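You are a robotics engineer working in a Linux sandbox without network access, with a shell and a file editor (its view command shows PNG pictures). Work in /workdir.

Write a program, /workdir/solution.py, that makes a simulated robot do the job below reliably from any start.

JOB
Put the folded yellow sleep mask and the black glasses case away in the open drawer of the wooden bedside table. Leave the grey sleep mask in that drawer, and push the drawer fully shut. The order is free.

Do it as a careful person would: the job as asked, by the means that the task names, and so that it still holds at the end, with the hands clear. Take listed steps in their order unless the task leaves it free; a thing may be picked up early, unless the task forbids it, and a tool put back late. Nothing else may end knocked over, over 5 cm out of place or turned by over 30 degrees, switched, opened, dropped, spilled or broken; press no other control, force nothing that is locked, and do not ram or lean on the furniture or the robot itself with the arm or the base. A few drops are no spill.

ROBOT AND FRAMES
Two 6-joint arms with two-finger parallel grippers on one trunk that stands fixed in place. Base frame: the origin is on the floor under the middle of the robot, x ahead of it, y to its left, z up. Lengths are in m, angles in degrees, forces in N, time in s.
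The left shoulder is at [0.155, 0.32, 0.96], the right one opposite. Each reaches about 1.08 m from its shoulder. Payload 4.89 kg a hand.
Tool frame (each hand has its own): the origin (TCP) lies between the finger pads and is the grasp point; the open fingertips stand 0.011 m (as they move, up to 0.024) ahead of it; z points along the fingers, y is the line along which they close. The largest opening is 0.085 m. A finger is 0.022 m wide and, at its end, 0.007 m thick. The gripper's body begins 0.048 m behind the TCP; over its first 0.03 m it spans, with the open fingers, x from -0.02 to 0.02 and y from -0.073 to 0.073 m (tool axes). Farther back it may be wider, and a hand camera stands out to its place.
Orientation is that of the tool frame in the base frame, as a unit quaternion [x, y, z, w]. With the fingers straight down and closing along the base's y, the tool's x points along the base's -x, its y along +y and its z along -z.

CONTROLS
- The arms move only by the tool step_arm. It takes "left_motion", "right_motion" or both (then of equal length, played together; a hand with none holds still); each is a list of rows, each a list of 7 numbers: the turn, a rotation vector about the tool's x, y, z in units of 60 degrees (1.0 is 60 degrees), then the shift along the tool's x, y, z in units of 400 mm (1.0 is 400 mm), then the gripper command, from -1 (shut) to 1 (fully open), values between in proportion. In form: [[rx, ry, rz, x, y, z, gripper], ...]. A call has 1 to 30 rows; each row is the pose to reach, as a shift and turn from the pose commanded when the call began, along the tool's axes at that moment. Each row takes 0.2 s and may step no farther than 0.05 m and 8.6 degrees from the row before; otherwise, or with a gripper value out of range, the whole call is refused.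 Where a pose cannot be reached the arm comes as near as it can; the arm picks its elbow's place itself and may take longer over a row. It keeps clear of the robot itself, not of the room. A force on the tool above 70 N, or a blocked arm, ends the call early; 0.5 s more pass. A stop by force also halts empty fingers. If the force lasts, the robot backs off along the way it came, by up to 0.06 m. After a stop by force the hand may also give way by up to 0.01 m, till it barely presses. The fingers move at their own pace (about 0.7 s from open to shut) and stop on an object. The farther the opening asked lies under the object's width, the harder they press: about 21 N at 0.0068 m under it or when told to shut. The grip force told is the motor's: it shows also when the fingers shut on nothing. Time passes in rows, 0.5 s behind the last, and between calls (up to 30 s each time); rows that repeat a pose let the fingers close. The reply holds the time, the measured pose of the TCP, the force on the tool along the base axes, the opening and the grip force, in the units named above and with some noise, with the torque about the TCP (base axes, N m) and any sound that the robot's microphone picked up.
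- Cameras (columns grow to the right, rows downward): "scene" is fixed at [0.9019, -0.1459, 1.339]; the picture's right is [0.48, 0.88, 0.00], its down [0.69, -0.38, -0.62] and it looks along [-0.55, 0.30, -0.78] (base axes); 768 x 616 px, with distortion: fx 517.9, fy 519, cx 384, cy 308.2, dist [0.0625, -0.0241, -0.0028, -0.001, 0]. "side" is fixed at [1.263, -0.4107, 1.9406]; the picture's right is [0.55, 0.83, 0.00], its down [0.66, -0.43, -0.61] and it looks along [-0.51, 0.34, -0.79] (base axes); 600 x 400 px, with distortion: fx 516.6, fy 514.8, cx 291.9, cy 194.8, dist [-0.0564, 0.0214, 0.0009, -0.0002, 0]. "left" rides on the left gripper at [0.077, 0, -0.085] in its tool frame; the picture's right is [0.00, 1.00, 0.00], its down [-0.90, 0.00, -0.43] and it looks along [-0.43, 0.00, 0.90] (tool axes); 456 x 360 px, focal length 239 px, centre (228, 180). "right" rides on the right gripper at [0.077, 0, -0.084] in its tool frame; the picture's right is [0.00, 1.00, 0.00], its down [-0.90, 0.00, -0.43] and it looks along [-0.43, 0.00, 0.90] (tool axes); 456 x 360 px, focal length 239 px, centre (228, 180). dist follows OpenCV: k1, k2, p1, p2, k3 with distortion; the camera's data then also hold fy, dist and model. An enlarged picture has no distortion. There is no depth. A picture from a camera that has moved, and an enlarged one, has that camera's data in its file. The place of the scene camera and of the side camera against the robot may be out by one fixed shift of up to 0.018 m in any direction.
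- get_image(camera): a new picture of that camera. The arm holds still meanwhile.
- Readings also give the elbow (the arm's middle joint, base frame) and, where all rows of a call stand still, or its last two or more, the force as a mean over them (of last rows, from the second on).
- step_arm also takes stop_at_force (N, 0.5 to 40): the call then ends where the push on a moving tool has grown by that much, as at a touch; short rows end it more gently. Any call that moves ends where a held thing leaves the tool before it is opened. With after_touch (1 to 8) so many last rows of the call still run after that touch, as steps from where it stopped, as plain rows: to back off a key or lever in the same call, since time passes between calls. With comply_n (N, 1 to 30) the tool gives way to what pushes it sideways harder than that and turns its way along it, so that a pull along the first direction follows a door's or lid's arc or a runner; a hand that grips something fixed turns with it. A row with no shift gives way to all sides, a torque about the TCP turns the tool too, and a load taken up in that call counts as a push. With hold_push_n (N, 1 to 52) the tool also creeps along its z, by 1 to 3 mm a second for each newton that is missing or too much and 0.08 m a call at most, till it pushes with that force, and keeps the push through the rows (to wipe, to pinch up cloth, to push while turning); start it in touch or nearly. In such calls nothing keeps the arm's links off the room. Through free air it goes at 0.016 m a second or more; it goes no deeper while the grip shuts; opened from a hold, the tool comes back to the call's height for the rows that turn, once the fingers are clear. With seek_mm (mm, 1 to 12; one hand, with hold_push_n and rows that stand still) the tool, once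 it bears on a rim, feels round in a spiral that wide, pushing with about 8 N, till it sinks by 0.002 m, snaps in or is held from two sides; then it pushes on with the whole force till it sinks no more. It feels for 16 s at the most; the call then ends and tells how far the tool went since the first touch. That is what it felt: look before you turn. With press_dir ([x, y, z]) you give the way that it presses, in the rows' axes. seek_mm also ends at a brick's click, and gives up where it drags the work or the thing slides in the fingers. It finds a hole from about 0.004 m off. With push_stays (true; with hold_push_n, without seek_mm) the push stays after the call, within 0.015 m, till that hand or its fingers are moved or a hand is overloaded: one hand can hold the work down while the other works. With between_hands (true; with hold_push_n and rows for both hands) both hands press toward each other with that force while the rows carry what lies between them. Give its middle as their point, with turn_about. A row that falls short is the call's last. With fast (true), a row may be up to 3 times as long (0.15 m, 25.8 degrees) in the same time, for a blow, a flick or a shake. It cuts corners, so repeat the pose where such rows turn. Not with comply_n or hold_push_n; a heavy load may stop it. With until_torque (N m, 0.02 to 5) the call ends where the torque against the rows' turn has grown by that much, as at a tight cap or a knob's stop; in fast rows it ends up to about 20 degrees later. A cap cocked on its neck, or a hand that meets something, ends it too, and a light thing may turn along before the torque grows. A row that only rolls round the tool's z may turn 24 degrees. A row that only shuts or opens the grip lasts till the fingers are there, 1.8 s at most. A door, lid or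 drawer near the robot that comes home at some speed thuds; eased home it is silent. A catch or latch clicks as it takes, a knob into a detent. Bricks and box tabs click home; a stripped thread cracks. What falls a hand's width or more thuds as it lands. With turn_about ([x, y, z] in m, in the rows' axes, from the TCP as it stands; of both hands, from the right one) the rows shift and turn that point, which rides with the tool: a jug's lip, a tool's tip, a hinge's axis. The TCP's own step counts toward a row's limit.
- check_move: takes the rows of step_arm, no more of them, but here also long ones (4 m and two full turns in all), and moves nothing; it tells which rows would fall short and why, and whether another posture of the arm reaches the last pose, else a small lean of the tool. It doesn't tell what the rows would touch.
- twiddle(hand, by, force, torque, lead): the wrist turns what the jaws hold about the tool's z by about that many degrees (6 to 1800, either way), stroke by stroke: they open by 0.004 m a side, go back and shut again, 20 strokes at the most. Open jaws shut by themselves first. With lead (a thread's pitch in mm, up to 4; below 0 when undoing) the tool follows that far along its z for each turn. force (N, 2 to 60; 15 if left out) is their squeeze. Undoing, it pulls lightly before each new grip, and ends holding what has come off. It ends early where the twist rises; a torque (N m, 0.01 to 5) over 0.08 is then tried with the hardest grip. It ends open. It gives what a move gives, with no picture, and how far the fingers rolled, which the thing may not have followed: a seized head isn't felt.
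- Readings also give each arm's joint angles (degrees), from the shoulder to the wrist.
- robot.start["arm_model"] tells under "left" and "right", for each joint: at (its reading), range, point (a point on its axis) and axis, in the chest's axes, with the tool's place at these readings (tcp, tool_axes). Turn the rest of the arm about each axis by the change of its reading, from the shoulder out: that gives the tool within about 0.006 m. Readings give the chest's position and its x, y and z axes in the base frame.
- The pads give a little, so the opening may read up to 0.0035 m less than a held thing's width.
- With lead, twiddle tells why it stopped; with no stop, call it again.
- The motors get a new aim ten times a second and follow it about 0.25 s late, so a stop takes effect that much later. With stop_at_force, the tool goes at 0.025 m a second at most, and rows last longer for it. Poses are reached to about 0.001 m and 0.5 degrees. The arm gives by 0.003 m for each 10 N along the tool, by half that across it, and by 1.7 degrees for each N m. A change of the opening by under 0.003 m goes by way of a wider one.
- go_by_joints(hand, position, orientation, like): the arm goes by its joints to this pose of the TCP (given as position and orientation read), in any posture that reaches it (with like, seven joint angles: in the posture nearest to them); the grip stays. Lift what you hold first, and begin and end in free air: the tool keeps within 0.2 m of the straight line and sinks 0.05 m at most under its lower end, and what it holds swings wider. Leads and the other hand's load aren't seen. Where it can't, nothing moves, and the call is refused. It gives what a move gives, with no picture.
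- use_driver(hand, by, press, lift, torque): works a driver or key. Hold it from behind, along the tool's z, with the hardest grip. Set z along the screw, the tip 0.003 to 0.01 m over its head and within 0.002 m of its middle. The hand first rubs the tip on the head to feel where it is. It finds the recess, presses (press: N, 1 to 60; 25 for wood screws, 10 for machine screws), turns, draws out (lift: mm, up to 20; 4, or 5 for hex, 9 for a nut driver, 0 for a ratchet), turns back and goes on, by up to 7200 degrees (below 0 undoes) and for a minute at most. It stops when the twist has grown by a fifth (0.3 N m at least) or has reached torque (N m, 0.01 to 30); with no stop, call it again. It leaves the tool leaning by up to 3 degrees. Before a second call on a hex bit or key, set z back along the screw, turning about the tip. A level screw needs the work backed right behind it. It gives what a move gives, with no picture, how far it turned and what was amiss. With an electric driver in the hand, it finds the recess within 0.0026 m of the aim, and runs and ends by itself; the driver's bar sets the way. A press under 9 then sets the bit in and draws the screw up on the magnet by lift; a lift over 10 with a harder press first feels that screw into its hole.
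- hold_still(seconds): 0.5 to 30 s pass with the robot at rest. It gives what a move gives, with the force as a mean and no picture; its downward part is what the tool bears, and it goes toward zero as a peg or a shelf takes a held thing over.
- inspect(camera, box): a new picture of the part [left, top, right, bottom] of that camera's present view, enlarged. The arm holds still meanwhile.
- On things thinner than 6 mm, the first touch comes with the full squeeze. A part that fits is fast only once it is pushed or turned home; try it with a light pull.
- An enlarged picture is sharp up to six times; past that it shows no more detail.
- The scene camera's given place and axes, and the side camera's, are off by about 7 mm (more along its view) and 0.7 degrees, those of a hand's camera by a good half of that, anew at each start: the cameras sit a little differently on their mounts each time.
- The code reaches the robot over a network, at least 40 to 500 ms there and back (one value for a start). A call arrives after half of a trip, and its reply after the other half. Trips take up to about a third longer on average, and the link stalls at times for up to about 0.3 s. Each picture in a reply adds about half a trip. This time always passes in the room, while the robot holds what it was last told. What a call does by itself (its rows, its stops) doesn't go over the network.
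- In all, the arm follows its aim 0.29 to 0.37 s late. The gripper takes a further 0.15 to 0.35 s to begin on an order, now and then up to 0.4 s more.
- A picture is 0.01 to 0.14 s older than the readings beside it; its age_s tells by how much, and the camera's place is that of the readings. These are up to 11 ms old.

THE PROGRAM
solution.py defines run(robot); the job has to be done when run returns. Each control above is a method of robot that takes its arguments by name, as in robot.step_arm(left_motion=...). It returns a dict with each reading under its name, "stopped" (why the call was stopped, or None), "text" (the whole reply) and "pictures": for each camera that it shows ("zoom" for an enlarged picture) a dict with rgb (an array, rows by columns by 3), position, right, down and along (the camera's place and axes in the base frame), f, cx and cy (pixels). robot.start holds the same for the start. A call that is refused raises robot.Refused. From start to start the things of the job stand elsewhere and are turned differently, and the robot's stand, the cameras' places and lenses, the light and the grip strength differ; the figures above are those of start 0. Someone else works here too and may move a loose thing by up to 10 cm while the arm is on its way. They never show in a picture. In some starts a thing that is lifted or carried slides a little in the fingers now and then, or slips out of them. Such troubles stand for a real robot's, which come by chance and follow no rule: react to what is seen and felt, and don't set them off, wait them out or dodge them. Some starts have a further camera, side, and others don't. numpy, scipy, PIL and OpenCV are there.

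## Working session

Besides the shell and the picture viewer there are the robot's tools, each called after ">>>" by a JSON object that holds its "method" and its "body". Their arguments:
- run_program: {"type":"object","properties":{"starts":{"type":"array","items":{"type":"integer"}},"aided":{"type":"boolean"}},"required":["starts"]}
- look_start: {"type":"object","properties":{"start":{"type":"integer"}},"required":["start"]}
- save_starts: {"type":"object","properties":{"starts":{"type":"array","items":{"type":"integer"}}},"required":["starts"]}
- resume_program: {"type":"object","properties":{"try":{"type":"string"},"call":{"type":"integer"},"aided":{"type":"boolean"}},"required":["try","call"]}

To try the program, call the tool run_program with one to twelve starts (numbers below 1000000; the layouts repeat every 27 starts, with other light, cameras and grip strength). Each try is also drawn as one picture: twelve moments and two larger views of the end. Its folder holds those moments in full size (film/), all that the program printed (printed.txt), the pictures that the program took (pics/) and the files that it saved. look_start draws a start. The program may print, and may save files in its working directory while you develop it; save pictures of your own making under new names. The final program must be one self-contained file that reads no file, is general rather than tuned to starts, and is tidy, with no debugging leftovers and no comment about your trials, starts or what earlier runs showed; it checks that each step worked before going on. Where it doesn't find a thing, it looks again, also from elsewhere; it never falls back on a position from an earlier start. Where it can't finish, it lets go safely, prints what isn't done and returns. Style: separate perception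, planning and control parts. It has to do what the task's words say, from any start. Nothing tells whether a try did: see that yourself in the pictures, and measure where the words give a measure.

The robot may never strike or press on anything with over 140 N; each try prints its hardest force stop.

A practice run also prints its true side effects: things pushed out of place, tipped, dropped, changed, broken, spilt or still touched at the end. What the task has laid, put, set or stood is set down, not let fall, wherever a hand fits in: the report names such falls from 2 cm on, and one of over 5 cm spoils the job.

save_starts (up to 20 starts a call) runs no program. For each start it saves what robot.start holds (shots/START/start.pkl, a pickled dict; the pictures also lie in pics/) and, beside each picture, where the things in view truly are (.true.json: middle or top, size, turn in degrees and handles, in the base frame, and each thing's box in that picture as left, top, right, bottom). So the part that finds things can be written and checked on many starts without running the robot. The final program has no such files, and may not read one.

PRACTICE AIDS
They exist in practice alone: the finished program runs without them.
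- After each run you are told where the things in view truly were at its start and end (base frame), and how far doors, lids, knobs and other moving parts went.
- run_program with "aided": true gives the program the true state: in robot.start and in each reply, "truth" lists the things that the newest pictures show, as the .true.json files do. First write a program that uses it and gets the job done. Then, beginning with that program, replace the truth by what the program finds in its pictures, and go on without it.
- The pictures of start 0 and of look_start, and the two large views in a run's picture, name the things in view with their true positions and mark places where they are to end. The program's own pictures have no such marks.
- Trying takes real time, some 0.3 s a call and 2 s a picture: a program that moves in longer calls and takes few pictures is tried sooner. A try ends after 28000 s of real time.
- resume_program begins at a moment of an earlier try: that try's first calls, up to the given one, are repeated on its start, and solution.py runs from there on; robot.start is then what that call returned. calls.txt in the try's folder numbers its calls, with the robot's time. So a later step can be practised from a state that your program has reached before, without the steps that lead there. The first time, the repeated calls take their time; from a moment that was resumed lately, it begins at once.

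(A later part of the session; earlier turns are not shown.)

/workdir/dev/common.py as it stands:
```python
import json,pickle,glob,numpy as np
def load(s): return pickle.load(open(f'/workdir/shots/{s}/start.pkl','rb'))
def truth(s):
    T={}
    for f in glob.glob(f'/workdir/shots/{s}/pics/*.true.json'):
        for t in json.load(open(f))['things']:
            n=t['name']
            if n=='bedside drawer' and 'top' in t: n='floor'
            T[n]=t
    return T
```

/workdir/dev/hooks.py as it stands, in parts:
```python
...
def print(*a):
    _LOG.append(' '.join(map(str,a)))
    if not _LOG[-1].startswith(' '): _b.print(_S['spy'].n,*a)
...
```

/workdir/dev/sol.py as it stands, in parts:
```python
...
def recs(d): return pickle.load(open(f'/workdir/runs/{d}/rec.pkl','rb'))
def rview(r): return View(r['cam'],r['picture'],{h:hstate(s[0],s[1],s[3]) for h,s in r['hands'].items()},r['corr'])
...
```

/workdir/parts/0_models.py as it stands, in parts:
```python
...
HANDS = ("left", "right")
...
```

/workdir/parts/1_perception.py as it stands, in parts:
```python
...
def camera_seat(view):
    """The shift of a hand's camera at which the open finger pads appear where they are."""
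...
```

```bash
cd /workdir; cat parts/0_models.py
```

```text
"""Put the yellow sleep mask and the glasses case into the bedside drawer and push it shut.

Lengths are in metres, angles in degrees.  The table frame (u, v, z) has its origin on the floor
under the middle of the top's front edge; u points into the table and v to its left.  The pose of
a hand is (x, y, z, yaw, cant, lean) in the base frame, see tool_axes().  A box is (low corner,
high corner) written as six numbers.
"""
from collections import namedtuple
from itertools import product

import cv2
import numpy as np
from scipy.optimize import least_squares, minimize
from scipy.spatial.transform import Rotation

# ======================================================================================
# Shapes of the furniture, the things and the robot
# ======================================================================================

TOP_Z, TOP_DEPTH, TOP_HALF = 0.4725, 0.380, 0.241
POST_U, POST_V, POST_Z, POST_RADIUS = 0.009, 0.229, 0.4926, 0.028           # its front posts' caps
PANEL_U, PANEL_THICK, PANEL_HALF, PANEL_Z = 0.0115, 0.016, 0.200, 0.413     # the drawer's front
SIDE_INNER, SIDE_OUTER, SIDE_Z = 0.172, 0.183, 0.405                        # its side walls
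DRAWER_Z, DRAWER_DEPTH = 0.307, 0.315                                       # its floor
BED_Z, BED_EDGE = 0.490, -0.29

LOW_ROOM = np.array([[-0.02, -0.265, 0, 0.40, 0.265, 0.50],                 # table
                     [-2.0, -2.0, 0, 0.42, BED_EDGE, BED_Z]])               # bed
TALL_ROOM = np.array([[0.415, -2.0, 0, 1.0, 2.0, 2.5],                      # wall
                      [0.385, 0.27, 0.5, 1.0, 0.45, 0.72],                  # wall socket
                      [0.30, -2.0, 0, 1.0, -0.28, 1.2],                     # headboard
                      [-0.6, 0.82, 0, 1.0, 2.0, 1.2]])                      # desk
TRUNK = np.array([[-0.15, -0.56, 0.73, 0.16, 0.56, 0.81],                   # in the base frame
                  [-0.09, -0.09, 0, 0.09, 0.09, 0.75],
                  [-0.15, -0.04, 0, 0.04, 0.04, 1.6]])

HANDS = ("left", "right")
ARM_BASE = {"left": np.array([0.06, 0.42, 0.96]), "right": np.array([0.06, -0.42, 0.96])}
ARM_SIDE = {"left": -1, "right": 1}
UPPER_ARM, FOREARM, WRIST_ASIDE, WRIST_LINK, WRIST_TO_TCP = 0.425, 0.392, 0.134, 0.100, 0.242
FULL_OPEN = 0.085

Thing = namedtuple("Thing", "name outline footprint height")
# Where a thing lies: z is the height of its support, and the middle of its width is `aside` to the
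# left of its origin.
Spot = namedtuple("Spot", "u v z yaw aside", defaults=[0.0])


def rounded_rectangle(length, width, radius):
    angles = np.radians(np.arange(7.5, 360, 15))
    around = np.c_[np.cos(angles), np.sin(angles)]
    return np.sign(around) * [length / 2 - radius, width / 2 - radius] + radius * around


# A folded mask is measured from the point on its strap where it is pinched, x toward its tip.
MASK_OUTLINE = np.array([[-0.035, -0.042], [-0.035, 0.042], [-0.015, 0.048], [0.010, 0.050],
                         [0.035, 0.040], [0.055, 0.025], [0.071, 0.0], [0.055, -0.025],
                         [0.035, -0.040], [0.010, -0.048], [-0.015, -0.047]])
STRAP_WIDTH = 0.014
CASE_WIDTH = 0.064
CASE_OUTLINE = rounded_rectangle(0.159, CASE_WIDTH, 0.027)
# A stiff wrist loop stands out from one side of the case; its footprint allows for either side.
CASE_LOOP = np.array([[x, 0.0415 - 3.6 * x * x] for x in np.linspace(-0.03, 0.03, 15)])
CASE_FOOTPRINT = np.vstack([CASE_OUTLINE, CASE_LOOP, -CASE_LOOP])
CASE = Thing("glasses case", CASE_OUTLINE, CASE_FOOTPRINT, 0.040)
YELLOW_MASK = Thing("yellow sleep mask", MASK_OUTLINE, MASK_OUTLINE, 0.018)
GREY_MASK = Thing("grey sleep mask", MASK_OUTLINE, MASK_OUTLINE, 0.018)


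def turn(yaw):
    """Rotation about the vertical."""
    c, s = np.cos(np.radians(yaw)), np.sin(np.radians(yaw))
    return np.array([[c, -s, 0], [s, c, 0], [0, 0, 1]])


def wrap(angle, period=360):
    return (angle + period / 2) % period - period / 2


def tool_axes(angles):
    """Axes (columns) of a hand for the angles (yaw, cant, lean).

    It points down with its camera side toward the heading `yaw`; `cant` tips the fingers to the
    left of that heading and `lean` tips them away from the camera side.
    """
    return Rotation.from_euler("ZXY", angles, degrees=True).as_matrix() * [1, -1, -1]


def tool_angles(axes):
    return Rotation.from_matrix(axes * [1, -1, -1]).as_euler("ZXY", degrees=True)


def fingertip(opening):
    """How far the fingertips stand ahead of the TCP."""
    return np.sqrt(0.0575 ** 2 - (opening / 2 - 0.0055) ** 2) - 0.033


def finger_boxes(opening):
    """Fingers and knuckles in the tool frame."""
    tip, y = fingertip(opening), opening / 2
    knuckle = np.interp(opening, [0, 0.03, 0.068, FULL_OPEN], [0.064, 0.067, 0.070, 0.076])
    one = np.array([[-0.011, y, tip - 0.04, 0.011, y + 0.012, tip],
                    [-0.019, y, -0.06, 0.019, y + 0.018, tip - 0.036],
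                    [-0.015, 0.03, -0.095, 0.015, knuckle, tip - 0.04]])
    return np.vstack([one, one * [1, -1, 1, 1, -1, 1]])


def box_points(boxes, levels=2):
    """Points on the four edges of each box that run along z."""
    return np.array([list(product(b[0::3], b[1::3], np.linspace(b[2], b[5], levels)))
                     for b in np.asarray(boxes)])


def hand_points(opening):
    """Points on the outside of a hand, in the tool frame."""
    body = [[-0.039, -0.039, -0.2, 0.039, 0.039, -0.10],
            [-0.056, -0.018, -0.122, -0.035, 0.018, -0.083],
            [0.066, -0.013, -0.116, 0.100, 0.013, -0.083]]
    return box_points(np.vstack([finger_boxes(opening), body]), 6).reshape(-1, 3)


class Table:
    """The bedside table's place in the base frame and how far its drawer stands open."""

    def __init__(self, x, y, yaw, slide):
        self.x, self.y, self.yaw, self.slide = x, y, yaw, slide
        self.front = PANEL_U + PANEL_THICK - slide      # u of the inside of the drawer's front

    def with_slide(self, slide):
        return Table(self.x, self.y, self.yaw, slide)

    def to_base(self, points):
        return np.asarray(points, float) @ turn(self.yaw).T + [self.x, self.y, 0]

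    def from_base(self, points):
        return (np.asarray(points, float) - [self.x, self.y, 0]) @ turn(self.yaw)

    def pose(self, u, v, z, yaw, cant=0.0, lean=0.0):
        """The hand pose(s) in the base frame for values given in the table frame."""
        pose = np.stack(np.broadcast_arrays(u, v, z, yaw + self.yaw, cant, lean), -1).astype(float)
        pose[..., :3] = self.to_base(pose[..., :3])
        return pose

    def boxes(self):
        """The solid parts, in the table frame."""
        back = self.front + DRAWER_DEPTH
        parts = [[0, -TOP_HALF, 0.454, TOP_DEPTH, TOP_HALF, TOP_Z],
                 [0.012, -0.22, 0.42, TOP_DEPTH, 0.22, 0.454],
                 [self.front - PANEL_THICK, -PANEL_HALF, 0.29, self.front, PANEL_HALF, PANEL_Z],
                 [self.front, SIDE_INNER, 0.3, back, SIDE_OUTER, SIDE_Z],
                 [self.front, -SIDE_OUTER, 0.3, back, -SIDE_INNER, SIDE_Z]]
        parts += [[u - POST_RADIUS, v - POST_RADIUS, 0, u + POST_RADIUS, v + POST_RADIUS, POST_Z]
                  for u, v in product((POST_U, TOP_DEPTH - POST_U), (-POST_V, POST_V))]
        return np.array(parts)


Posture = namedtuple("Posture", "centres radii roll heading slack")
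HAND_SPHERES = np.array([[0, 0, -0.175, 0.044], [0, 0, -0.125, 0.044],     # centre and radius
                         [0.083, 0, -0.099, 0.022], [-0.04, 0, -0.1, 0.025],
                         [0, 0.05, -0.06, 0.03], [0, -0.05, -0.06, 0.03],
                         [0, 0.045, -0.01, 0.018], [0, -0.045, -0.01, 0.018]])


def arm_posture(hand, poses):
    """The elbow-up posture for each pose.

    Returns the centres and radii of spheres that cover the arm (the hand's come last), the roll
    of the last joint, and the slack that is left to the limits of reach and joints.
    """
    poses = np.atleast_2d(poses)
    tcp, axes = poses[:, :3], tool_axes(poses[:, 3:])
    along, base, side, up = axes[..., 2], ARM_BASE[hand], ARM_SIDE[hand], np.array([0, 0, 1.0])
    wrist = tcp - WRIST_TO_TCP * along
    out = wrist - base
    radius = np.maximum(np.hypot(out[:, 0], out[:, 1]), WRIST_ASIDE)
    heading = np.arctan2(out[:, 1], out[:, 0]) - side * np.arcsin(WRIST_ASIDE / radius)
    radial = np.c_[np.cos(heading), np.sin(heading), 0 * heading]
    link = np.cross(along, np.cross(up, radial))
    link /= np.linalg.norm(link, axis=1, keepdims=True)
    aside = side * np.cross(up, radial)
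    end = wrist - WRIST_LINK * link - WRIST_ASIDE * aside       # of the forearm
    span = np.linalg.norm(end - base, axis=1)
    cosine = (UPPER_ARM ** 2 + span ** 2 - FOREARM ** 2) / (2 * UPPER_ARM * span)
    outward = ((end - base) * radial).sum(1)
    lift = np.arctan2(outward, end[:, 2] - base[2]) - np.arccos(np.clip(cosine, -1, 1))
    elbow = base + UPPER_ARM * (np.sin(lift)[:, None] * radial + np.cos(lift)[:, None] * up)
    roll = np.degrees(np.arctan2((link * axes[..., 1]).sum(1), -(link * axes[..., 0]).sum(1)))
    slack = np.min([UPPER_ARM + FOREARM - 0.004 - span, outward - 0.14,
                    (170 - abs(roll)) * 0.002, (106 - np.degrees(lift)) * 0.002], axis=0)
    limbs = [(base + 0.138 * aside, elbow + 0.138 * aside, 0.06, 7), (elbow, end, 0.05, 8),
             (end - 0.02 * aside, end + WRIST_ASIDE * aside, 0.043, 4),
             (wrist - 0.115 * link, wrist, 0.043, 3),
             (wrist - 0.015 * along, wrist + 0.02 * along, 0.042, 2)]
    centres = [a + (b - a) * t for a, b, _, n in limbs for t in np.linspace(0, 1, n)]
    centres += [tcp + axes @ sphere[:3] for sphere in HAND_SPHERES]
    radii = [r for _, _, r, n in limbs for _ in range(n)] + list(HAND_SPHERES[:, 3])
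    return Posture(np.stack(centres, 1), np.array(radii), roll, np.degrees(heading), slack)
```

```bash
cd /workdir; cat parts/1_perception.py; cat dev/sol.py dev/t_strap2.py
```

```text
# ======================================================================================
# Perception
# ======================================================================================

class Camera:
    """A pinhole camera with OpenCV's lens distortion."""

    def __init__(self, picture, correction=np.zeros(6)):
        """`correction` is a shift and a rotation vector in the camera's own axes."""
        axes = np.stack([picture["right"], picture["down"], picture["along"]], 1)
        self.origin = np.asarray(picture["position"]) + axes @ correction[:3]
        self.axes = axes @ Rotation.from_rotvec(correction[3:]).as_matrix()
        self.focal = np.array([picture["f"], picture.get("fy", picture["f"])])
        self.centre = np.array([picture["cx"], picture["cy"]])
        self.lens = picture.get("dist")

    def depth(self, points):
        return (points - self.origin) @ self.axes[:, 2]

    def project(self, points):
        local = (points - self.origin) @ self.axes
        flat = local[..., :2] / np.maximum(local[..., 2:], 1e-3)
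        if self.lens is not None:
            k1, k2, p1, p2, k3 = self.lens
            x, y = flat[..., 0], flat[..., 1]
            r2 = np.minimum(x * x + y * y, 1.5)
            radial = 1 + r2 * (k1 + r2 * (k2 + r2 * k3))
            flat = np.stack([x * radial + 2 * p1 * x * y + p2 * (r2 + 2 * x * x),
                             y * radial + 2 * p2 * x * y + p1 * (r2 + 2 * y * y)], -1)
        return np.clip(flat * self.focal + self.centre, -1e4, 1e4)


HandState = namedtuple("HandState", "position axes pose opening")


def sample(image, pixels):
    """The image's values at the pixels; zero outside of it."""
    grid = (pixels - 0.5).astype(np.float32).reshape(-1, pixels.shape[-2], 2)
    values = cv2.remap(image, grid, None, cv2.INTER_LINEAR)
    return values.reshape(pixels.shape[:-1] + image.shape[2:])


def fill_hull(image, pixels, value):
    hull = cv2.convexHull(np.round((pixels - 0.5) * 16).astype(np.int32))
    cv2.fillConvexPoly(image, hull, value, shift=4)


class View:
    """A picture, its camera, and the part of it that the robot does not cover."""

    def __init__(self, name, picture, hands, correction=np.zeros(6)):
        self.picture, self.hand = picture, hands.get(name)
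        self.camera = Camera(picture, correction)
        self.rgb = cv2.GaussianBlur(picture["rgb"].astype(np.float32), (0, 0), 0.7)
        self.log_rgb = np.log(self.rgb + 12)
        self.free = np.zeros(self.rgb.shape[:2], np.float32)
        self.free[3:-3, 3:-3] = 1
        for hand, state in hands.items():
            if hand == name:
                self._cover_fingers(state)
            else:
                self._cover_arm(arm_posture(hand, state.pose))

    def _cover_fingers(self, state):
        self.free[-20:] = 0
        for corners in box_points(finger_boxes(state.opening)):
            fill_hull(self.free, self.camera.project(corners @ state.axes.T + state.position), 0)

    def _cover_arm(self, posture):
        centres = posture.centres[0]
        for pixel, depth, radius in zip(self.camera.project(centres), self.camera.depth(centres),
                                        posture.radii):
            if depth > radius:
                size = int((radius + 0.015) * self.camera.focal[0] / depth)
                cv2.circle(self.free, (int(pixel[0]), int(pixel[1])), size, 0, -1)

    def shows(self, table, points):
        """Which points of the table frame are in sight."""
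        eye = table.from_base(self.camera.origin)
        seen = sample(self.free, self.camera.project(table.to_base(points))) > 0.99
        rays = np.where(abs(points - eye) < 1e-9, 1e-9, points - eye)
        for box in table.boxes():
            near, far = (box[:3] + 0.001 - eye) / rays, (box[3:] - 0.001 - eye) / rays
            enter, leave = np.minimum(near, far).max(-1), np.maximum(near, far).min(-1)
            seen &= (enter > leave) | (enter > 1) | (leave < 0)
        return seen


def ramp(value, middle, half_width):
    """A soft yes (+1) or no (-1) to `value` > `middle`."""
    return np.clip((value - middle) / half_width, -1, 1)


def warmth(rgb):
    """High for wood, near zero for anything black or grey."""
    return (rgb[..., 0] - rgb[..., 2]) / (rgb[..., 0] + rgb[..., 2] + 10)


def redness(rgb):
    return 1 - (rgb[..., 1] + 3) / (rgb[..., 0] + 3)


def best_match(layers, paint, yaws, radius, cell, allowed=True):
    """Slide and turn a pattern over maps; returns (score, row, column, yaw) of the best fit.

    `paint(x, y)` gives one weight image for each layer from coordinates in the pattern's frame.
    """
    steps = np.arange(-round(radius / cell), round(radius / cell) + 1) * cell
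    rows, columns = np.meshgrid(steps, steps, indexing="ij")
    best = (-np.inf, 0, 0, 0)
    for yaw in yaws:
        c, s = np.cos(np.radians(yaw)), np.sin(np.radians(yaw))
        kernels = paint(c * rows + s * columns, c * columns - s * rows)
        score = sum(cv2.filter2D(np.float32(layer), -1, np.float32(kernel),
                                 borderType=cv2.BORDER_CONSTANT)
                    for layer, kernel in zip(layers, kernels))
        score = np.where(allowed, score, -np.inf)
        best = max(best, (score.max(), *np.unravel_index(score.argmax(), score.shape), yaw))
    return best


def unit(weights):
    return weights / weights.sum()


# ---- The table -----------------------------------------------------------------------

def find_table(views):
    """Rough place of the table: a wooden top with a drawer's outline standing out in front."""
    cell, slide, middle = 0.01, 0.2, 0.1
    xs, ys = np.arange(0, 1.4, cell), np.arange(-1.2, 1.2, cell)
    layers = np.zeros((5, len(xs), len(ys)))
    for view, (layer, z) in product(views, ((1, TOP_Z), (3, PANEL_Z))):
        pixels = view.camera.project(np.stack(np.meshgrid(xs, ys, [z], indexing="ij"), -1)[:, :, 0])
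        rgb, free = sample(cv2.blur(view.rgb, (3, 3)), pixels), sample(view.free, pixels)
        seen = cv2.erode(free, np.ones((3, 3))) > 0.99
        wood = np.minimum(ramp(warmth(rgb), 0.42, 0.1), ramp(-redness(rgb), -0.42, 0.04))
        glow = np.log(np.maximum(rgb[..., 0] - rgb[..., 2], 0) + 15)
        slope = np.array(np.gradient(glow)) * seen
        trust = 1.0 if view.hand else 0.4
        layers[layer:layer + 2] += trust * slope / (np.hypot(*slope) + 0.1)
        if z == TOP_Z:
            layers[0] += trust * wood * seen

    def paint(x, y):
        u = x + middle
        top = (u > 0) & (u < TOP_DEPTH) & (abs(y) < TOP_HALF)
        drawer = (u > PANEL_U - slide) & (u < 0.1) & (abs(y) < 0.19)
        kernels = [0.3 * unit(top)]
        for shape, part, weight in ((top, 1, 1.0), (drawer, u < -0.02, 0.5)):
            slope = np.array(np.gradient(cv2.GaussianBlur(np.float32(shape), (0, 0), 0.8))) * part
            kernels += list(weight * slope / np.hypot(*slope).sum())
        return kernels

    score, row, column, yaw = best_match(layers, paint, range(-120, 121, 3), 0.4, cell)
    x, y, _ = [xs[row], ys[column], 0] - middle * turn(yaw)[:, 0]
    return Table(x, y, yaw, slide), score


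def edge_samples(segments, spacing):
    """Points along the segments, each paired with a point a little farther on: (n, 2, 3)."""
    pairs = []
    for a, b in np.array(segments, float):
        length = np.linalg.norm(b - a)
        points = np.linspace(a, b, 2 * max(1, round(length / spacing)) + 1)[1::2]
        pairs.append(np.stack([points, points + 0.001 * (b - a) / length], 1))
    return np.vstack(pairs)


def mirrored(segments):
    """The segments and their mirror images, which keep the same side on their left."""
    return list(segments) + [np.multiply([b, a], [1, -1, 1]) for a, b in segments]


# Seen from above, the table's edges have the brighter wood on their left.
CROSS_EDGES = edge_samples(mirrored([
    [(0, 0.2, TOP_Z), (0, 0.005, TOP_Z)],
    [(TOP_DEPTH, 0.005, TOP_Z), (TOP_DEPTH, 0.19, TOP_Z)]]), 0.008)
POST_RIM = [POST_RADIUS * turn(angle)[:, 0] + [POST_U, POST_V, POST_Z] for angle in range(10, 171, 10)]
SIDE_EDGES = edge_samples(mirrored([
    [(0.33, TOP_HALF, TOP_Z), (0.05, TOP_HALF, TOP_Z)],
    [(-0.025, SIDE_OUTER, SIDE_Z), (-0.16, SIDE_OUTER, SIDE_Z)],
    *zip(POST_RIM[:-1], POST_RIM[1:])]), 0.008)
PANEL_EDGES = edge_samples(mirrored([
    [(PANEL_U, 0.19, PANEL_Z), (PANEL_U, 0.025, PANEL_Z)],
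    [(PANEL_U + PANEL_THICK, 0.005, PANEL_Z), (PANEL_U + PANEL_THICK, 0.165, PANEL_Z)]]), 0.012)
PAD_EDGES = edge_samples(mirrored([
    [(0.0105, 0.0440, 0.009), (0.0105, 0.0480, 0.009)],
    [(0.0105, 0.0495, 0.006), (0.0105, 0.0495, 0.001)],
    [(0.006, 0.0425, 0.011), (-0.006, 0.0425, 0.011)],
    [(-0.0103, 0.0425, 0.002), (-0.0103, 0.0425, -0.022)]]), 0.001)


def edge_pixels(camera, pairs):
    """Pixels of edge samples and the picture's unit normals toward the edges' left."""
    pixels = camera.project(pairs)
    step = pixels[..., 1, :] - pixels[..., 0, :]
    step /= np.linalg.norm(step, axis=-1, keepdims=True) + 1e-9
    return pixels[..., 0, :], step[..., ::-1] * [1, -1]


def edge_strength(view, pixels, normals, one_sided):
    """The step in colour across edges; if `one_sided`, only a step up toward the left counts."""
    step = sample(view.log_rgb, pixels + normals) - sample(view.log_rgb, pixels - normals)
    return step[..., 1] if one_sided else np.linalg.norm(step, axis=-1) / 1.7


def best_shift(view, camera, table, pairs, shifts):
    """(support, shift) for the shift in the table frame that best lays the samples on edges."""
    pixels, normals = edge_pixels(camera, table.to_base(pairs + shifts[:, None, None]))
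    support = np.tanh(edge_strength(view, pixels, normals, True) / 0.3) * sample(view.free, pixels)
    return support.sum(-1).max(), shifts[support.sum(-1).argmax()]


def snap_to_edges(view, camera, pairs, one_sided):
    """Where the picture's edges run near the samples: (which have one, pixels, normals)."""
    pixels, normals = edge_pixels(camera, pairs)
    offsets = np.arange(-3, 3.01, 0.125)
    strength = edge_strength(view, pixels + offsets[:, None, None] * normals, normals, one_sided)
    found = (strength.max(0) > 0.08) & (abs(offsets[strength.argmax(0)]) < 3)
    peak = np.maximum(strength - 0.7 * strength.max(0), 0) + 1e-9
    return found, pixels + (offsets @ peak / peak.sum(0))[:, None] * normals, normals


def camera_seat(view):
    """The shift of a hand's camera at which the open finger pads appear where they are."""
    camera, pads = Camera(view.picture), PAD_EDGES @ view.hand.axes.T + view.hand.position
    normals, options = edge_pixels(camera, pads)[1], []
    across = np.array(list(product(np.arange(-0.012, 0.012, 0.0006), repeat=2)))
    for along in np.arange(-0.018, 0.018, 0.0015):
        shifts = np.c_[across, np.full(len(across), along)]
        pixels = camera.project(pads[:, 0] - (shifts @ camera.axes.T)[:, None])
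        support = np.tanh(edge_strength(view, pixels, normals, False) / 0.3).sum(1)
        options.append((support.max(), *shifts[support.argmax()]))
    return max(options)[1:]


def align_table(view, camera, rough):
    """Turn and shift the rough table until its edges lie on those of the picture."""
    inward, leftward = (np.outer(np.arange(-reach, reach, 0.001), way)
                        for reach, way in ((0.07, [1, 0, 0]), (0.13, [0, 1, 0])))
    options = []
    for yaw in rough.yaw + np.arange(-8, 8.1, 0.5):
        table = Table(rough.x, rough.y, yaw, 0)
        _, ahead = best_shift(view, camera, table, CROSS_EDGES, inward)
        on_sides, aside = best_shift(view, camera, table, SIDE_EDGES + ahead, leftward)
        across, ahead = best_shift(view, camera, table, CROSS_EDGES + aside, inward)
        options.append((on_sides + across, *table.to_base(ahead + aside)[:2], yaw))
    _, x, y, yaw = max(options)
    outward = np.outer(np.arange(0.03, 0.28, 0.001), [-1, 0, 0])
    return Table(x, y, yaw, -best_shift(view, camera, Table(x, y, yaw, 0), PANEL_EDGES, outward)[1][0])


def measure_table(view, rough):
    """Fit the table, its drawer and the hand camera's seat to the edges in a view from above.

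    The open finger pads tie the camera to the hand.  Returns (table, camera correction), or None
    if the picture does not bear out the top's front, the drawer's front and both sides.
    """
    def model(values):
        table = Table(*values[:4])
        edges = np.vstack([CROSS_EDGES, SIDE_EDGES, PANEL_EDGES - [table.slide, 0, 0]])
        return table, Camera(view.picture, values[4:]), edges

    def misses(values):
        table, camera, edges = model(values)
        pixels = camera.project(np.vstack([table.to_base(edges[:, 0]), pads[:, 0]]))
        return ((pixels - targets) * normals).sum(1)

    def residuals(values):
        softened = np.arcsinh(misses(values)[used] / 0.3) * 0.3
        return np.r_[softened / 2, values[4:] / [0.004, 0.004, 0.008, 0.005, 0.005, 0.005]]

    pads = PAD_EDGES @ view.hand.axes.T + view.hand.position
    correction = np.r_[camera_seat(view), 0, 0, 0]
    table = align_table(view, Camera(view.picture, correction), rough)
    values = np.r_[table.x, table.y, table.yaw, table.slide, correction]
    for _ in range(3):
        table, camera, edges = model(values)
        in_sight = view.shows(table, edges[:, 0])
        found, targets, normals = map(np.concatenate, zip(
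            snap_to_edges(view, camera, table.to_base(edges), True),
            snap_to_edges(view, camera, pads, False)))
        used = found & np.r_[in_sight, np.ones(len(pads), bool)]
        values = least_squares(residuals, values, x_scale="jac").x
    agrees = (used & (abs(misses(values)) < 1.2))[:len(edges)]
    parts = np.cumsum([len(CROSS_EDGES), len(SIDE_EDGES) // 2, len(SIDE_EDGES) // 2])
    for agreeing, seen in zip(np.split(agrees, parts), np.split(in_sight, parts)):
        if agreeing.sum() < max(6, 0.3 * seen.sum()):
            return None
    return Table(*values[:4]), values[4:]


# ---- The loose things ------------------------------------------------------------------

SURE = 0.5      # least score at which a thing counts as found
Area = namedtuple("Area", "u_low u_high v_low v_high z")       # where to look for a thing
TABLE_TOP = Area(0.0, TOP_DEPTH, -TOP_HALF, TOP_HALF, TOP_Z)
BED = Area(-0.75, 0.30, -0.80, BED_EDGE, BED_Z)


def drawer_floor(table):
    return Area(table.front, 0.03, -SIDE_INNER, SIDE_INNER, DRAWER_Z)


def around(spot, reach):
    return Area(spot.u - reach, spot.u + reach, spot.v - reach, spot.v + reach, spot.z)


def outside_by(outline, x, y):
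    """How far points lie outside of a convex outline; negative inside."""
    sides = np.roll(outline, -1, 0) - outline
    normals = sides[:, ::-1] * [1, -1] / np.linalg.norm(sides, axis=1, keepdims=True)
    offsets = (normals * outline).sum(1)
    normals, offsets = normals * np.sign(offsets)[:, None], abs(offsets)
    return (np.stack([x, y], -1) @ normals.T - offsets).max(-1)


def colour_cue(thing, rgb, on_wood):
    """Per pixel, from -1 to 1: does it have the thing's colour?"""
    if thing is YELLOW_MASK:
        yellowness = (rgb[..., 1] - rgb[..., 2]) / (rgb[..., 1] + rgb[..., 2] + 10)
        return np.minimum(ramp(yellowness, 0.14, 0.05), ramp(-redness(rgb), -0.22, 0.05))
    if on_wood:
        return ramp(-warmth(rgb), -0.33, 0.1)
    return ramp(-rgb.max(-1), -55, 15)


def pattern(thing, x, y):
    """Weights for the colour cue and the darkness cue; a perfect match scores 1."""
    outside = outside_by(thing.outline, x, y)
    body, ring = np.clip(-outside / 0.003, 0, 1), np.clip(2 - abs(outside - 0.01) / 0.004, 0, 1)
    if thing is CASE:
        return [0.5 * unit(body) - 0.5 * unit(ring)]
    strap = np.clip((STRAP_WIDTH / 2 - abs(y)) / 0.003, 0, 1) * (outside < 0)
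    cloth = body * np.clip((abs(y) - STRAP_WIDTH / 2) / 0.003, 0, 1)
    beside = cloth * (abs(y) < 1.5 * STRAP_WIDTH)
    return [0.35 * unit(cloth) - 0.35 * unit(ring), 0.15 * unit(strap) - 0.15 * unit(beside)]


def find_thing(thing, view, table, area, known=()):
    """The best match for a thing lying in the area: (score up to 1, spot).

    The places of the `known` (thing, spot) pairs are left out.
    """
    cell, margin = (0.002 if area.u_high - area.u_low < 0.3 else 0.004), 0.1
    us = np.arange(area.u_low - margin, area.u_high + margin, cell)
    vs = np.arange(area.v_low - margin, area.v_high + margin, cell)
    z = area.z + (0.02 if thing is CASE else 0.014)
    points = np.stack(np.meshgrid(us, vs, [z], indexing="ij"), -1)[:, :, 0]
    seen = view.shows(table, points)
    if thing is CASE and area.z == BED_Z:
        seen &= points[..., 1] < BED_EDGE - 0.02
    for other, spot in known:
        local = (points - [spot.u, spot.v, 0]) @ turn(spot.yaw)
        seen &= outside_by(other.outline, local[..., 0], local[..., 1]) > 0
    if not seen.any():
        return 0.0, None
    rgb = sample(view.rgb, view.camera.project(table.to_base(points)))
    light = np.log(rgb.sum(-1) + 30)
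    strap_size = round(2 * STRAP_WIDTH / cell)
    darkness = cv2.morphologyEx(light, cv2.MORPH_BLACKHAT, np.ones((strap_size, strap_size)))
    layers = [colour_cue(thing, rgb, area.z != BED_Z) * seen, ramp(darkness, 0.35, 0.25) * seen]
    allowed = np.zeros_like(seen)
    allowed[round(margin / cell):-round(margin / cell), round(margin / cell):-round(margin / cell)] = 1

    def match(yaws):
        return best_match(layers, lambda x, y: pattern(thing, x, y), yaws, margin, cell, allowed)

    yaw = match(range(0, 180 if thing is CASE else 360, 10))[3]
    score, row, column, yaw = match(range(yaw - 6, yaw + 7, 2))
    return score, Spot(us[row], vs[column], area.z, yaw)


def case_surface():
    """Points on the glasses case, about its middle."""
    rise = np.radians(np.linspace(-90, 90, 9))
    return np.vstack([np.c_[rounded_rectangle(0.159 - 2 * shrink, CASE_WIDTH - 2 * shrink,
                                              0.027 - shrink), np.full(24, z)]
                      for shrink, z in zip(0.018 * (1 - np.cos(rise)), 0.02 * np.sin(rise))])


CASE_SURFACE = case_surface()


def fit_case_outline(view, place, start, steps, screens=()):
    """Adjust values until the case, put by `place(values)`, covers the grey part of the view.

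    `screens` are the corners of solids that may hide a part of it.  Returns the values and how
    well the outline agrees, from -1 to 1.
    """
    free = view.free.copy()
    for corners in screens:
        fill_hull(free, view.camera.project(corners), 0)
    cue = colour_cue(CASE, view.rgb, True) * free

    def covered(values):
        image = np.zeros(cue.shape, np.uint8)
        fill_hull(image, view.camera.project(place(values)), 1)
        return image > 0

    simplex = np.vstack([start, start + np.diag(steps)])
    values = minimize(lambda values: -cue[covered(values)].sum(dtype=float), start,
                      method="Nelder-Mead",
                      options=dict(initial_simplex=simplex, xatol=1e-2, fatol=1, maxfev=250)).x
    inside = covered(values)
    ring = (cv2.dilate(np.uint8(inside), np.ones((21, 21))) > 0) & ~inside
    return values, (cue[inside].sum() / (free[inside].sum() + 1)
                    - cue[ring].sum() / (free[ring].sum() + 1)) / 2


def measure_case(view, table, spot):
    """The spot of the lying case, corrected for the slant at which a near camera sees it."""
    def place(values):
        u, v, yaw = values
        return table.to_base(CASE_SURFACE @ turn(yaw).T + [u, v, spot.z + CASE.height / 2])

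    screens = table.to_base(box_points(table.boxes()[:3])) if spot.z == DRAWER_Z else ()
    (u, v, yaw), _ = fit_case_outline(view, place, np.array([spot.u, spot.v, spot.yaw]),
                                      [0.004, 0.004, 3], screens)
    return Spot(u, v, spot.z, yaw)


def loop_side(view, table, spot):
    """+1 if the case's wrist loop is on its left, -1 if on its right, 0 if it does not show."""
    contrasts = []
    for side in (1, -1):
        lines = np.array([np.c_[side * (CASE_LOOP + [0, shift]), np.full(len(CASE_LOOP), 0.02)]
                          for shift in np.arange(-0.006, 0.0075, 0.001)])
        pixels = view.camera.project(table.to_base(lines @ turn(spot.yaw).T + spot[:3]))
        light = sample(view.log_rgb, pixels)[..., 0]
        dip = np.minimum(light[:-6], light[6:]) - light[3:-3]
        contrasts.append((dip * sample(view.free, pixels[3:-3])).mean(1).max())
    left, right = contrasts
    return np.sign(left - right) if abs(left - right) > 0.1 else 0


def measure_strap(view, table, spot):
    """The spot of a mask, set right onto the middle line of its strap in a near view."""
    xs, ys = np.arange(-0.025, 0.05, 0.003), np.arange(-0.02, 0.0201, 0.00025)
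    grid = np.stack(np.meshgrid(xs, ys, [0.016], indexing="ij"), -1)[:, :, 0]
    pixels = view.camera.project(table.to_base(grid @ turn(spot.yaw).T + spot[:3]))
    light = np.log(sample(view.rgb, pixels)[..., 0] + 12)
    rising = np.tanh((light[:, 4:] - light[:, :-4]) / 0.5) * sample(view.free, pixels[:, 2:-2])

    def support(offset, slope):
        edges = offset + slope * xs + [[-STRAP_WIDTH / 2], [STRAP_WIDTH / 2]]
        return sum(np.interp(high, ys[2:-2], row) - np.interp(low, ys[2:-2], row)
                   for low, high, row in zip(*edges, cv2.blur(rising, (7, 1))))

    offset, slope = max(product(np.arange(-0.006, 0.006, 0.00025), np.arange(-0.12, 0.121, 0.01)),
                        key=lambda line: support(*line))
    u, v, _ = spot[:3] + offset * turn(spot.yaw)[:, 1]
    return Spot(u, v, spot.z, spot.yaw + np.degrees(slope))


def drawer_contents(view, table):
    """What lies in the drawer, as {name: (thing, spot)}.

    The case and the grey mask are alike in colour, so the clearest match is taken out first.
    """
    contents, sought = {}, [CASE, YELLOW_MASK, GREY_MASK]
    while sought:
        matches = [find_thing(thing, view, table, drawer_floor(table), contents.values())
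                   for thing in sought]
        best = np.argmax([score for score, _ in matches])
        thing, (score, spot) = sought.pop(best), matches[best]
        if score < SURE:
            break
        contents[thing.name] = thing, measure_case(view, table, spot) if thing is CASE else spot
    return contents

import glob,sys
sys.path.insert(0,'/workdir/dev')
for _f in sorted(glob.glob('/workdir/parts/[0-9]_*.py')): exec(compile(open(_f).read(),_f,'exec'))
from common import load,truth
def hstate(p,R,w):
    return HandState(np.array(p),R,np.r_[p,tool_angles(R)],w)
def start_views(s,cams=('scene','side','left','right')):
    d=load(s); hands={h:hstate(d[h+'_position'],Rotation.from_quat(d[h+'_orientation']).as_matrix(),0.085) for h in HANDS}
    return [View(c,d['pictures'][c],hands) for c in cams]
def true_table(s):
    t=truth(s); f=t['floor']; d=t['bedside drawer']; yaw=round(np.degrees(np.arctan2(-d['axis'][1],-d['axis'][0])))
    o=np.r_[f['top'][:2],0]+0.012*turn(yaw)[:,0]; return Table(o[0],o[1],yaw,0.198)
import pickle
def recs(d): return pickle.load(open(f'/workdir/runs/{d}/rec.pkl','rb'))
def rview(r): return View(r['cam'],r['picture'],{h:hstate(s[0],s[1],s[3]) for h,s in r['hands'].items()},r['corr'])
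def rtruth(r,name): return next((t for t in r['truth'] or [] if t['name']==name),None)
from sol import *
from mont import mont
items=[]
for d in sys.argv[1:]:
    R=recs(d)
    for i,r in enumerate(R):
        if r['load']=='yellow sleep mask' and not R[i-1]['load']:
            for q in R[i-2:i]:
                v=rview(q); k=3; im=np.uint8(255*(v.picture['rgb'][120:340,118:338,::-1]/255)**0.6); im=cv2.resize(im,None,fx=k,fy=k,interpolation=cv2.INTER_CUBIC)
                P=np.vstack([PAD_EDGES[:,0],[[x,0,0.002] for x in np.arange(-.06,.04,.005)]])
                for p in v.camera.project(P@v.hand.axes.T+v.hand.position): cv2.circle(im,tuple(np.int32((p-[118,120])*k)),1,(0,0,255),-1)
                items.append((d,im)); print(d,np.round(q['corr']*1e3,1),np.round(np.array(camera_seat(v))*1e3,1),v.hand.opening)
cv2.imwrite('m1.png',mont(items,4,480))
```

```bash
cd /workdir; grep -n "measure_table" runs/023_start25/log.txt; cat > dev/t_seat.py <<'EOF'
from sol import *
import glob,os
for d in sorted(glob.glob('/workdir/runs/02[23]_*')):
    d=os.path.basename(d)
    try: R=recs(d)
    except Exception as e: continue
    out=[]
    for i,r in enumerate(R):
        if r['cam'] in HANDS and r['hands'][r['cam']][3]>0.084 and r['caller'] in('look_from','look_again'):
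            v=rview(r); out.append((i,r['cam'][0],r['caller'][5],np.round(np.array(camera_seat(v))*1e3,1).tolist(),np.round(r['corr'][:3]*1e3,1).tolist()))
    print(d)
    for o in out: print('  ',*o)
EOF
cd dev; python3 t_seat.py | head -150
```

```text
5:  measure_table 4 ([0.4851, 0.3385, 44.9091, 0.1996], [1.9, -0.3, 2.9, -0.6, 1.1, 1.6], ('err', [0.5, -0.3]))
18:  measure_table 5 ([0.4851, 0.3388, 44.9723, 0.2616], [1.9, -0.2, 3.1, -0.4, 0.6, 0.8], ('err', [-0.0, -0.6]))
26:  measure_table 10 ([0.4849, 0.3397, 44.9641, 0.2585], [-1.2, -0.9, 0.4, -0.2, -1.7, -2.5], ('err', [-3.5, -1.3]))
58:  measure_table 17 ([0.4852, 0.3399, 44.9251, 0.2587], [-1.1, -0.8, 0.4, -0.3, -2.0, -2.6], ('err', [-3.7, -1.3]))
91:  measure_table 28 ([0.4854, 0.3397, 44.8295, 0.2591], [-1.3, -0.7, 0.5, -0.3, -2.0, -2.3], ('err', [-3.3, -1.1]))
022_start0
   4 r f [5.4, -3.0, -1.5] [0.0, 0.0, 0.0]
   5 r f [5.4, -2.4, -1.5] [4.8, -2.9, -1.4]
   10 l f [1.8, -0.0, 4.5] [0.0, 0.0, 0.0]
   11 l a [1.8, 0.6, 3.0] [1.9, 0.1, 4.1]
   12 l a [1.8, 0.6, 4.5] [1.9, 0.1, 4.1]
   13 l a [2.4, -0.0, 4.5] [1.9, 0.1, 4.1]
   14 l a [1.8, -0.0, 4.5] [1.9, 0.1, 4.1]
   18 l f [3.0, 1.8, 3.0] [1.9, 0.1, 4.1]
   23 l a [3.0, 1.8, 3.0] [3.1, 1.4, 3.3]
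   24 l a [3.0, 1.2, 3.0] [3.1, 1.4, 3.3]
   25 l a [3.0, 1.2, 4.5] [3.1, 1.4, 3.3]
   29 l f [1.8, 0.6, 3.0] [3.1, 1.4, 3.3]
022_start10
   4 r f [2.4, -0.0, 1.5] [0.0, 0.0, 0.0]
   5 r f [2.4, 0.6, 1.5] [2.5, -0.0, 1.1]
   10 l f [-2.4, -4.2, -7.5] [0.0, 0.0, 0.0]
   11 l a [-2.4, -4.2, -7.5] [-2.4, -4.3, -8.0]
   12 l a [-1.8, -3.6, -7.5] [-2.4, -4.3, -8.0]
   13 l a [-1.2, -3.6, -9.0] [-2.4, -4.3, -8.0]
   14 l a [-1.2, -4.2, -7.5] [-2.4, -4.3, -8.0]
   15 l a [-1.2, -3.6, -7.5] [-2.4, -4.3, -8.0]
   19 l f [-1.2, -3.6, -9.0] [-2.4, -4.3, -8.0]
   24 l a [-1.2, -3.6, -7.5] [-1.2, -3.8, -8.0]
   25 l a [-1.2, -3.6, -9.0] [-1.2, -3.8, -8.0]
   26 l a [-1.2, -3.6, -7.5] [-1.2, -3.8, -8.0]
   30 l f [-2.4, -4.2, -9.0] [-1.2, -3.8, -8.0]
022_start11
   4 r f [-0.6, -4.2, -7.5] [0.0, 0.0, 0.0]
   5 r f [-0.6, -3.6, -7.5] [-0.6, -3.9, -7.4]
   10 l f [5.4, 2.4, 4.5] [0.0, 0.0, 0.0]
   11 l a [5.4, 1.8, 4.5] [5.1, 2.1, 4.3]
   12 l a [5.4, 1.8, 4.5] [5.1, 2.1, 4.3]
   13 l a [4.8, 1.8, 4.5] [5.1, 2.1, 4.3]
   17 l f [4.2, 1.8, 3.0] [5.1, 2.1, 4.3]
   22 l a [3.6, 1.8, 4.5] [4.0, 1.8, 3.5]
   23 l a [3.6, 1.8, 4.5] [4.0, 1.8, 3.5]
   24 l a [4.2, 1.2, 6.0] [4.0, 1.8, 3.5]
   28 l f [5.4, 2.4, 4.5] [4.0, 1.8, 3.5]
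022_start13
   4 r f [2.4, 0.6, -9.0] [0.0, 0.0, 0.0]
   5 r f [1.8, 1.2, -9.0] [2.1, 0.4, -9.4]
   10 l f [-2.4, -3.6, 0.0] [0.0, 0.0, 0.0]
   11 l a [-1.8, -2.4, 0.0] [-2.4, -3.6, -0.1]
   12 l a [-1.8, -3.0, 0.0] [-2.4, -3.6, -0.1]
   13 l a [-1.8, -3.0, 0.0] [-2.4, -3.6, -0.1]
   14 l a [-1.8, -3.0, 0.0] [-2.4, -3.6, -0.1]
   18 l f [-3.0, -2.4, 0.0] [-2.4, -3.6, -0.1]
   23 l a [-2.4, -2.4, 0.0] [-2.7, -2.3, -0.7]
   24 l a [-2.4, -2.4, 0.0] [-2.7, -2.3, -0.7]
   25 l a [-2.4, -2.4, 1.5] [-2.7, -2.3, -0.7]
   29 l f [-3.0, -4.2, 0.0] [-2.7, -2.3, -0.7]
022_start14
   4 r f [4.2, -3.0, -4.5] [0.0, 0.0, 0.0]
   5 r f [4.8, -2.4, -3.0] [4.2, -2.9, -4.3]
   10 l f [5.4, -0.6, -3.0] [0.0, 0.0, 0.0]
   11 l a [6.0, 1.2, -3.0] [5.3, -0.3, -2.6]
   12 l a [6.0, 1.2, -3.0] [5.3, -0.3, -2.6]
   13 l a [6.0, 1.2, -3.0] [5.3, -0.3, -2.6]
   17 l f [4.8, 1.2, -3.0] [5.3, -0.3, -2.6]
   22 l a [5.4, 1.2, -3.0] [4.9, 0.9, -3.2]
   23 l a [5.4, 1.2, -3.0] [4.9, 0.9, -3.2]
   24 l a [5.4, 1.2, -1.5] [4.9, 0.9, -3.2]
   28 l f [5.4, -0.0, -3.0] [4.9, 0.9, -3.2]
022_start15
   4 r f [1.2, -3.0, -3.0] [0.0, 0.0, 0.0]
   5 r f [1.2, -2.4, -3.0] [1.3, -3.0, -2.3]
   10 l f [-1.2, -0.6, -7.5] [0.0, 0.0, 0.0]
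   11 l f [-0.6, -0.6, -7.5] [0.0, 0.0, 0.0]
   12 l f [-1.2, -0.6, -7.5] [0.0, 0.0, 0.0]
   13 l a [-1.2, -1.2, -7.5] [-1.1, -1.1, -7.3]
   14 l a [-1.8, -0.6, -7.5] [-1.1, -1.1, -7.3]
   15 l a [-1.2, -0.6, -7.5] [-1.1, -1.1, -7.3]
   19 l f [-1.2, -0.6, -9.0] [-1.1, -1.1, -7.3]
   20 l f [-0.6, -0.6, -9.0] [-1.1, -1.1, -7.3]
   25 l a [-0.6, -0.6, -7.5] [-0.9, -0.9, -8.3]
   26 l a [-0.6, -0.6, -9.0] [-0.9, -0.9, -8.3]
   27 l a [-0.6, -1.2, -6.0] [-0.9, -0.9, -8.3]
   31 l f [-1.2, -2.4, -7.5] [-0.9, -0.9, -8.3]
022_start17
   4 r f [0.6, -2.4, 0.0] [0.0, 0.0, 0.0]
   5 r f [1.8, -2.4, -1.5] [0.6, -2.8, -0.1]
   10 l f [2.4, 1.8, 3.0] [0.0, 0.0, 0.0]
   11 l a [2.4, 2.4, 3.0] [2.1, 1.3, 3.5]
   12 l a [2.4, 2.4, 4.5] [2.1, 1.3, 3.5]
   13 l a [2.4, 2.4, 4.5] [2.1, 1.3, 3.5]
   14 l a [2.4, 2.4, 4.5] [2.1, 1.3, 3.5]
   15 l a [3.0, 1.2, 6.0] [2.1, 1.3, 3.5]
   19 l f [3.0, 1.8, 3.0] [2.1, 1.3, 3.5]
   24 l a [3.6, 2.4, 3.0] [3.2, 1.9, 2.6]
   25 l a [3.6, 2.4, 3.0] [3.2, 1.9, 2.6]
   26 l a [3.0, 1.2, 4.5] [3.2, 1.9, 2.6]
   30 l f [1.8, 1.2, 3.0] [3.2, 1.9, 2.6]
022_start18
   4 r f [-0.0, -2.4, -1.5] [0.0, 0.0, 0.0]
   5 r f [-0.0, -2.4, -1.5] [-0.1, -2.9, -0.8]
   10 l f [1.2, -1.2, -1.5] [0.0, 0.0, 0.0]
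   11 l a [1.8, -0.0, -1.5] [1.0, -1.5, -2.2]
   12 l a [1.2, -0.0, -1.5] [1.0, -1.5, -2.2]
   13 l a [1.2, 0.6, -1.5] [1.0, -1.5, -2.2]
   17 l f [-0.0, -0.0, -3.0] [1.0, -1.5, -2.2]
   22 l a [-0.0, -0.0, -1.5] [0.4, -0.1, -2.3]
   23 l a [0.6, -0.0, -3.0] [0.4, -0.1, -2.3]
   24 l a [-0.0, -0.0, 0.0] [0.4, -0.1, -2.3]
   28 l f [1.2, -1.2, -1.5] [0.4, -0.1, -2.3]
023_start16
   4 r f [0.6, -3.0, 1.5] [0.0, 0.0, 0.0]
   5 r f [0.6, -3.0, 0.0] [0.4, -3.3, 1.1]
   10 l f [-0.6, 4.8, -7.5] [0.0, 0.0, 0.0]
   11 l a [-0.0, 5.4, -7.5] [-0.5, 4.7, -6.7]
   12 l a [-0.6, 4.8, -7.5] [-0.5, 4.7, -6.7]
   13 l a [-0.6, 4.8, -6.0] [-0.5, 4.7, -6.7]
   14 l a [-0.6, 4.8, -7.5] [-0.5, 4.7, -6.7]
   18 l f [1.2, 4.8, -9.0] [-0.5, 4.7, -6.7]
   23 l a [0.6, 4.8, -9.0] [0.7, 3.8, -7.4]
   24 l a [0.6, 4.2, -7.5] [0.7, 3.8, -7.4]
   25 l a [0.6, 4.8, -7.5] [0.7, 3.8, -7.4]
   29 l f [-0.6, 5.4, -7.5] [0.7, 3.8, -7.4]
023_start19
   4 r f [4.2, -1.8, -12.0] [0.0, 0.0, 0.0]
   5 r f [3.6, -2.4, -10.5] [3.9, -2.3, -11.1]
   10 l f [2.4, -4.2, -1.5] [0.0, 0.0, 0.0]
   11 l a [3.0, -5.4, -3.0] [2.2, -3.9, -1.9]
   12 l a [3.0, -5.4, -1.5] [2.2, -3.9, -1.9]
   13 l a [3.0, -4.8, -3.0] [2.2, -3.9, -1.9]
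   17 l f [2.4, -4.2, -3.0] [2.2, -3.9, -1.9]
   22 l a [1.8, -5.4, -3.0] [2.3, -4.1, -2.3]
   23 l a [1.8, -5.4, -3.0] [2.3, -4.1, -2.3]
   24 l a [1.8, -5.4, -1.5] [2.3, -4.1, -2.3]
   28 l f [2.4, -4.2, -1.5] [2.3, -4.1, -2.3]
023_start20
   4 r f [2.4, -2.4, 0.0] [0.0, 0.0, 0.0]
   5 r f [2.4, -3.0, 0.0] [2.3, -2.5, 0.2]
   10 l f [-6.0, -0.6, -1.5] [0.0, 0.0, 0.0]
   11 l a [-5.4, -2.4, -1.5] [-6.0, -1.0, -1.4]
   12 l a [-5.4, -1.8, -1.5] [-6.0, -1.0, -1.4]
   13 l a [-6.0, -2.4, -1.5] [-6.0, -1.0, -1.4]
   14 l a [-5.4, -2.4, -1.5] [-6.0, -1.0, -1.4]
   18 l f [-6.0, -0.6, -1.5] [-6.0, -1.0, -1.4]
   23 l a [-6.6, -2.4, -1.5] [-6.0, -1.0, -1.6]
   24 l a [-6.6, -2.4, -1.5] [-6.0, -1.0, -1.6]
   25 l a [-6.6, -2.4, -1.5] [-6.0, -1.0, -1.6]
   29 l f [-6.6, -1.2, -3.0] [-6.0, -1.0, -1.6]
023_start22
   4 r f [-3.6, 0.6, -1.5] [0.0, 0.0, 0.0]
   5 r f [-3.0, 1.2, -1.5] [-3.6, 0.5, -1.2]
   10 l f [4.2, 3.0, -3.0] [0.0, 0.0, 0.0]
   11 l a [4.8, 3.0, -3.0] [4.5, 3.0, -2.6]
   12 l a [4.8, 3.0, -3.0] [4.5, 3.0, -2.6]
   13 l a [4.8, 3.0, -3.0] [4.5, 3.0, -2.6]Exception ignored on flushing sys.stdout:
BrokenPipeError: [Errno 32] Broken pipe
```

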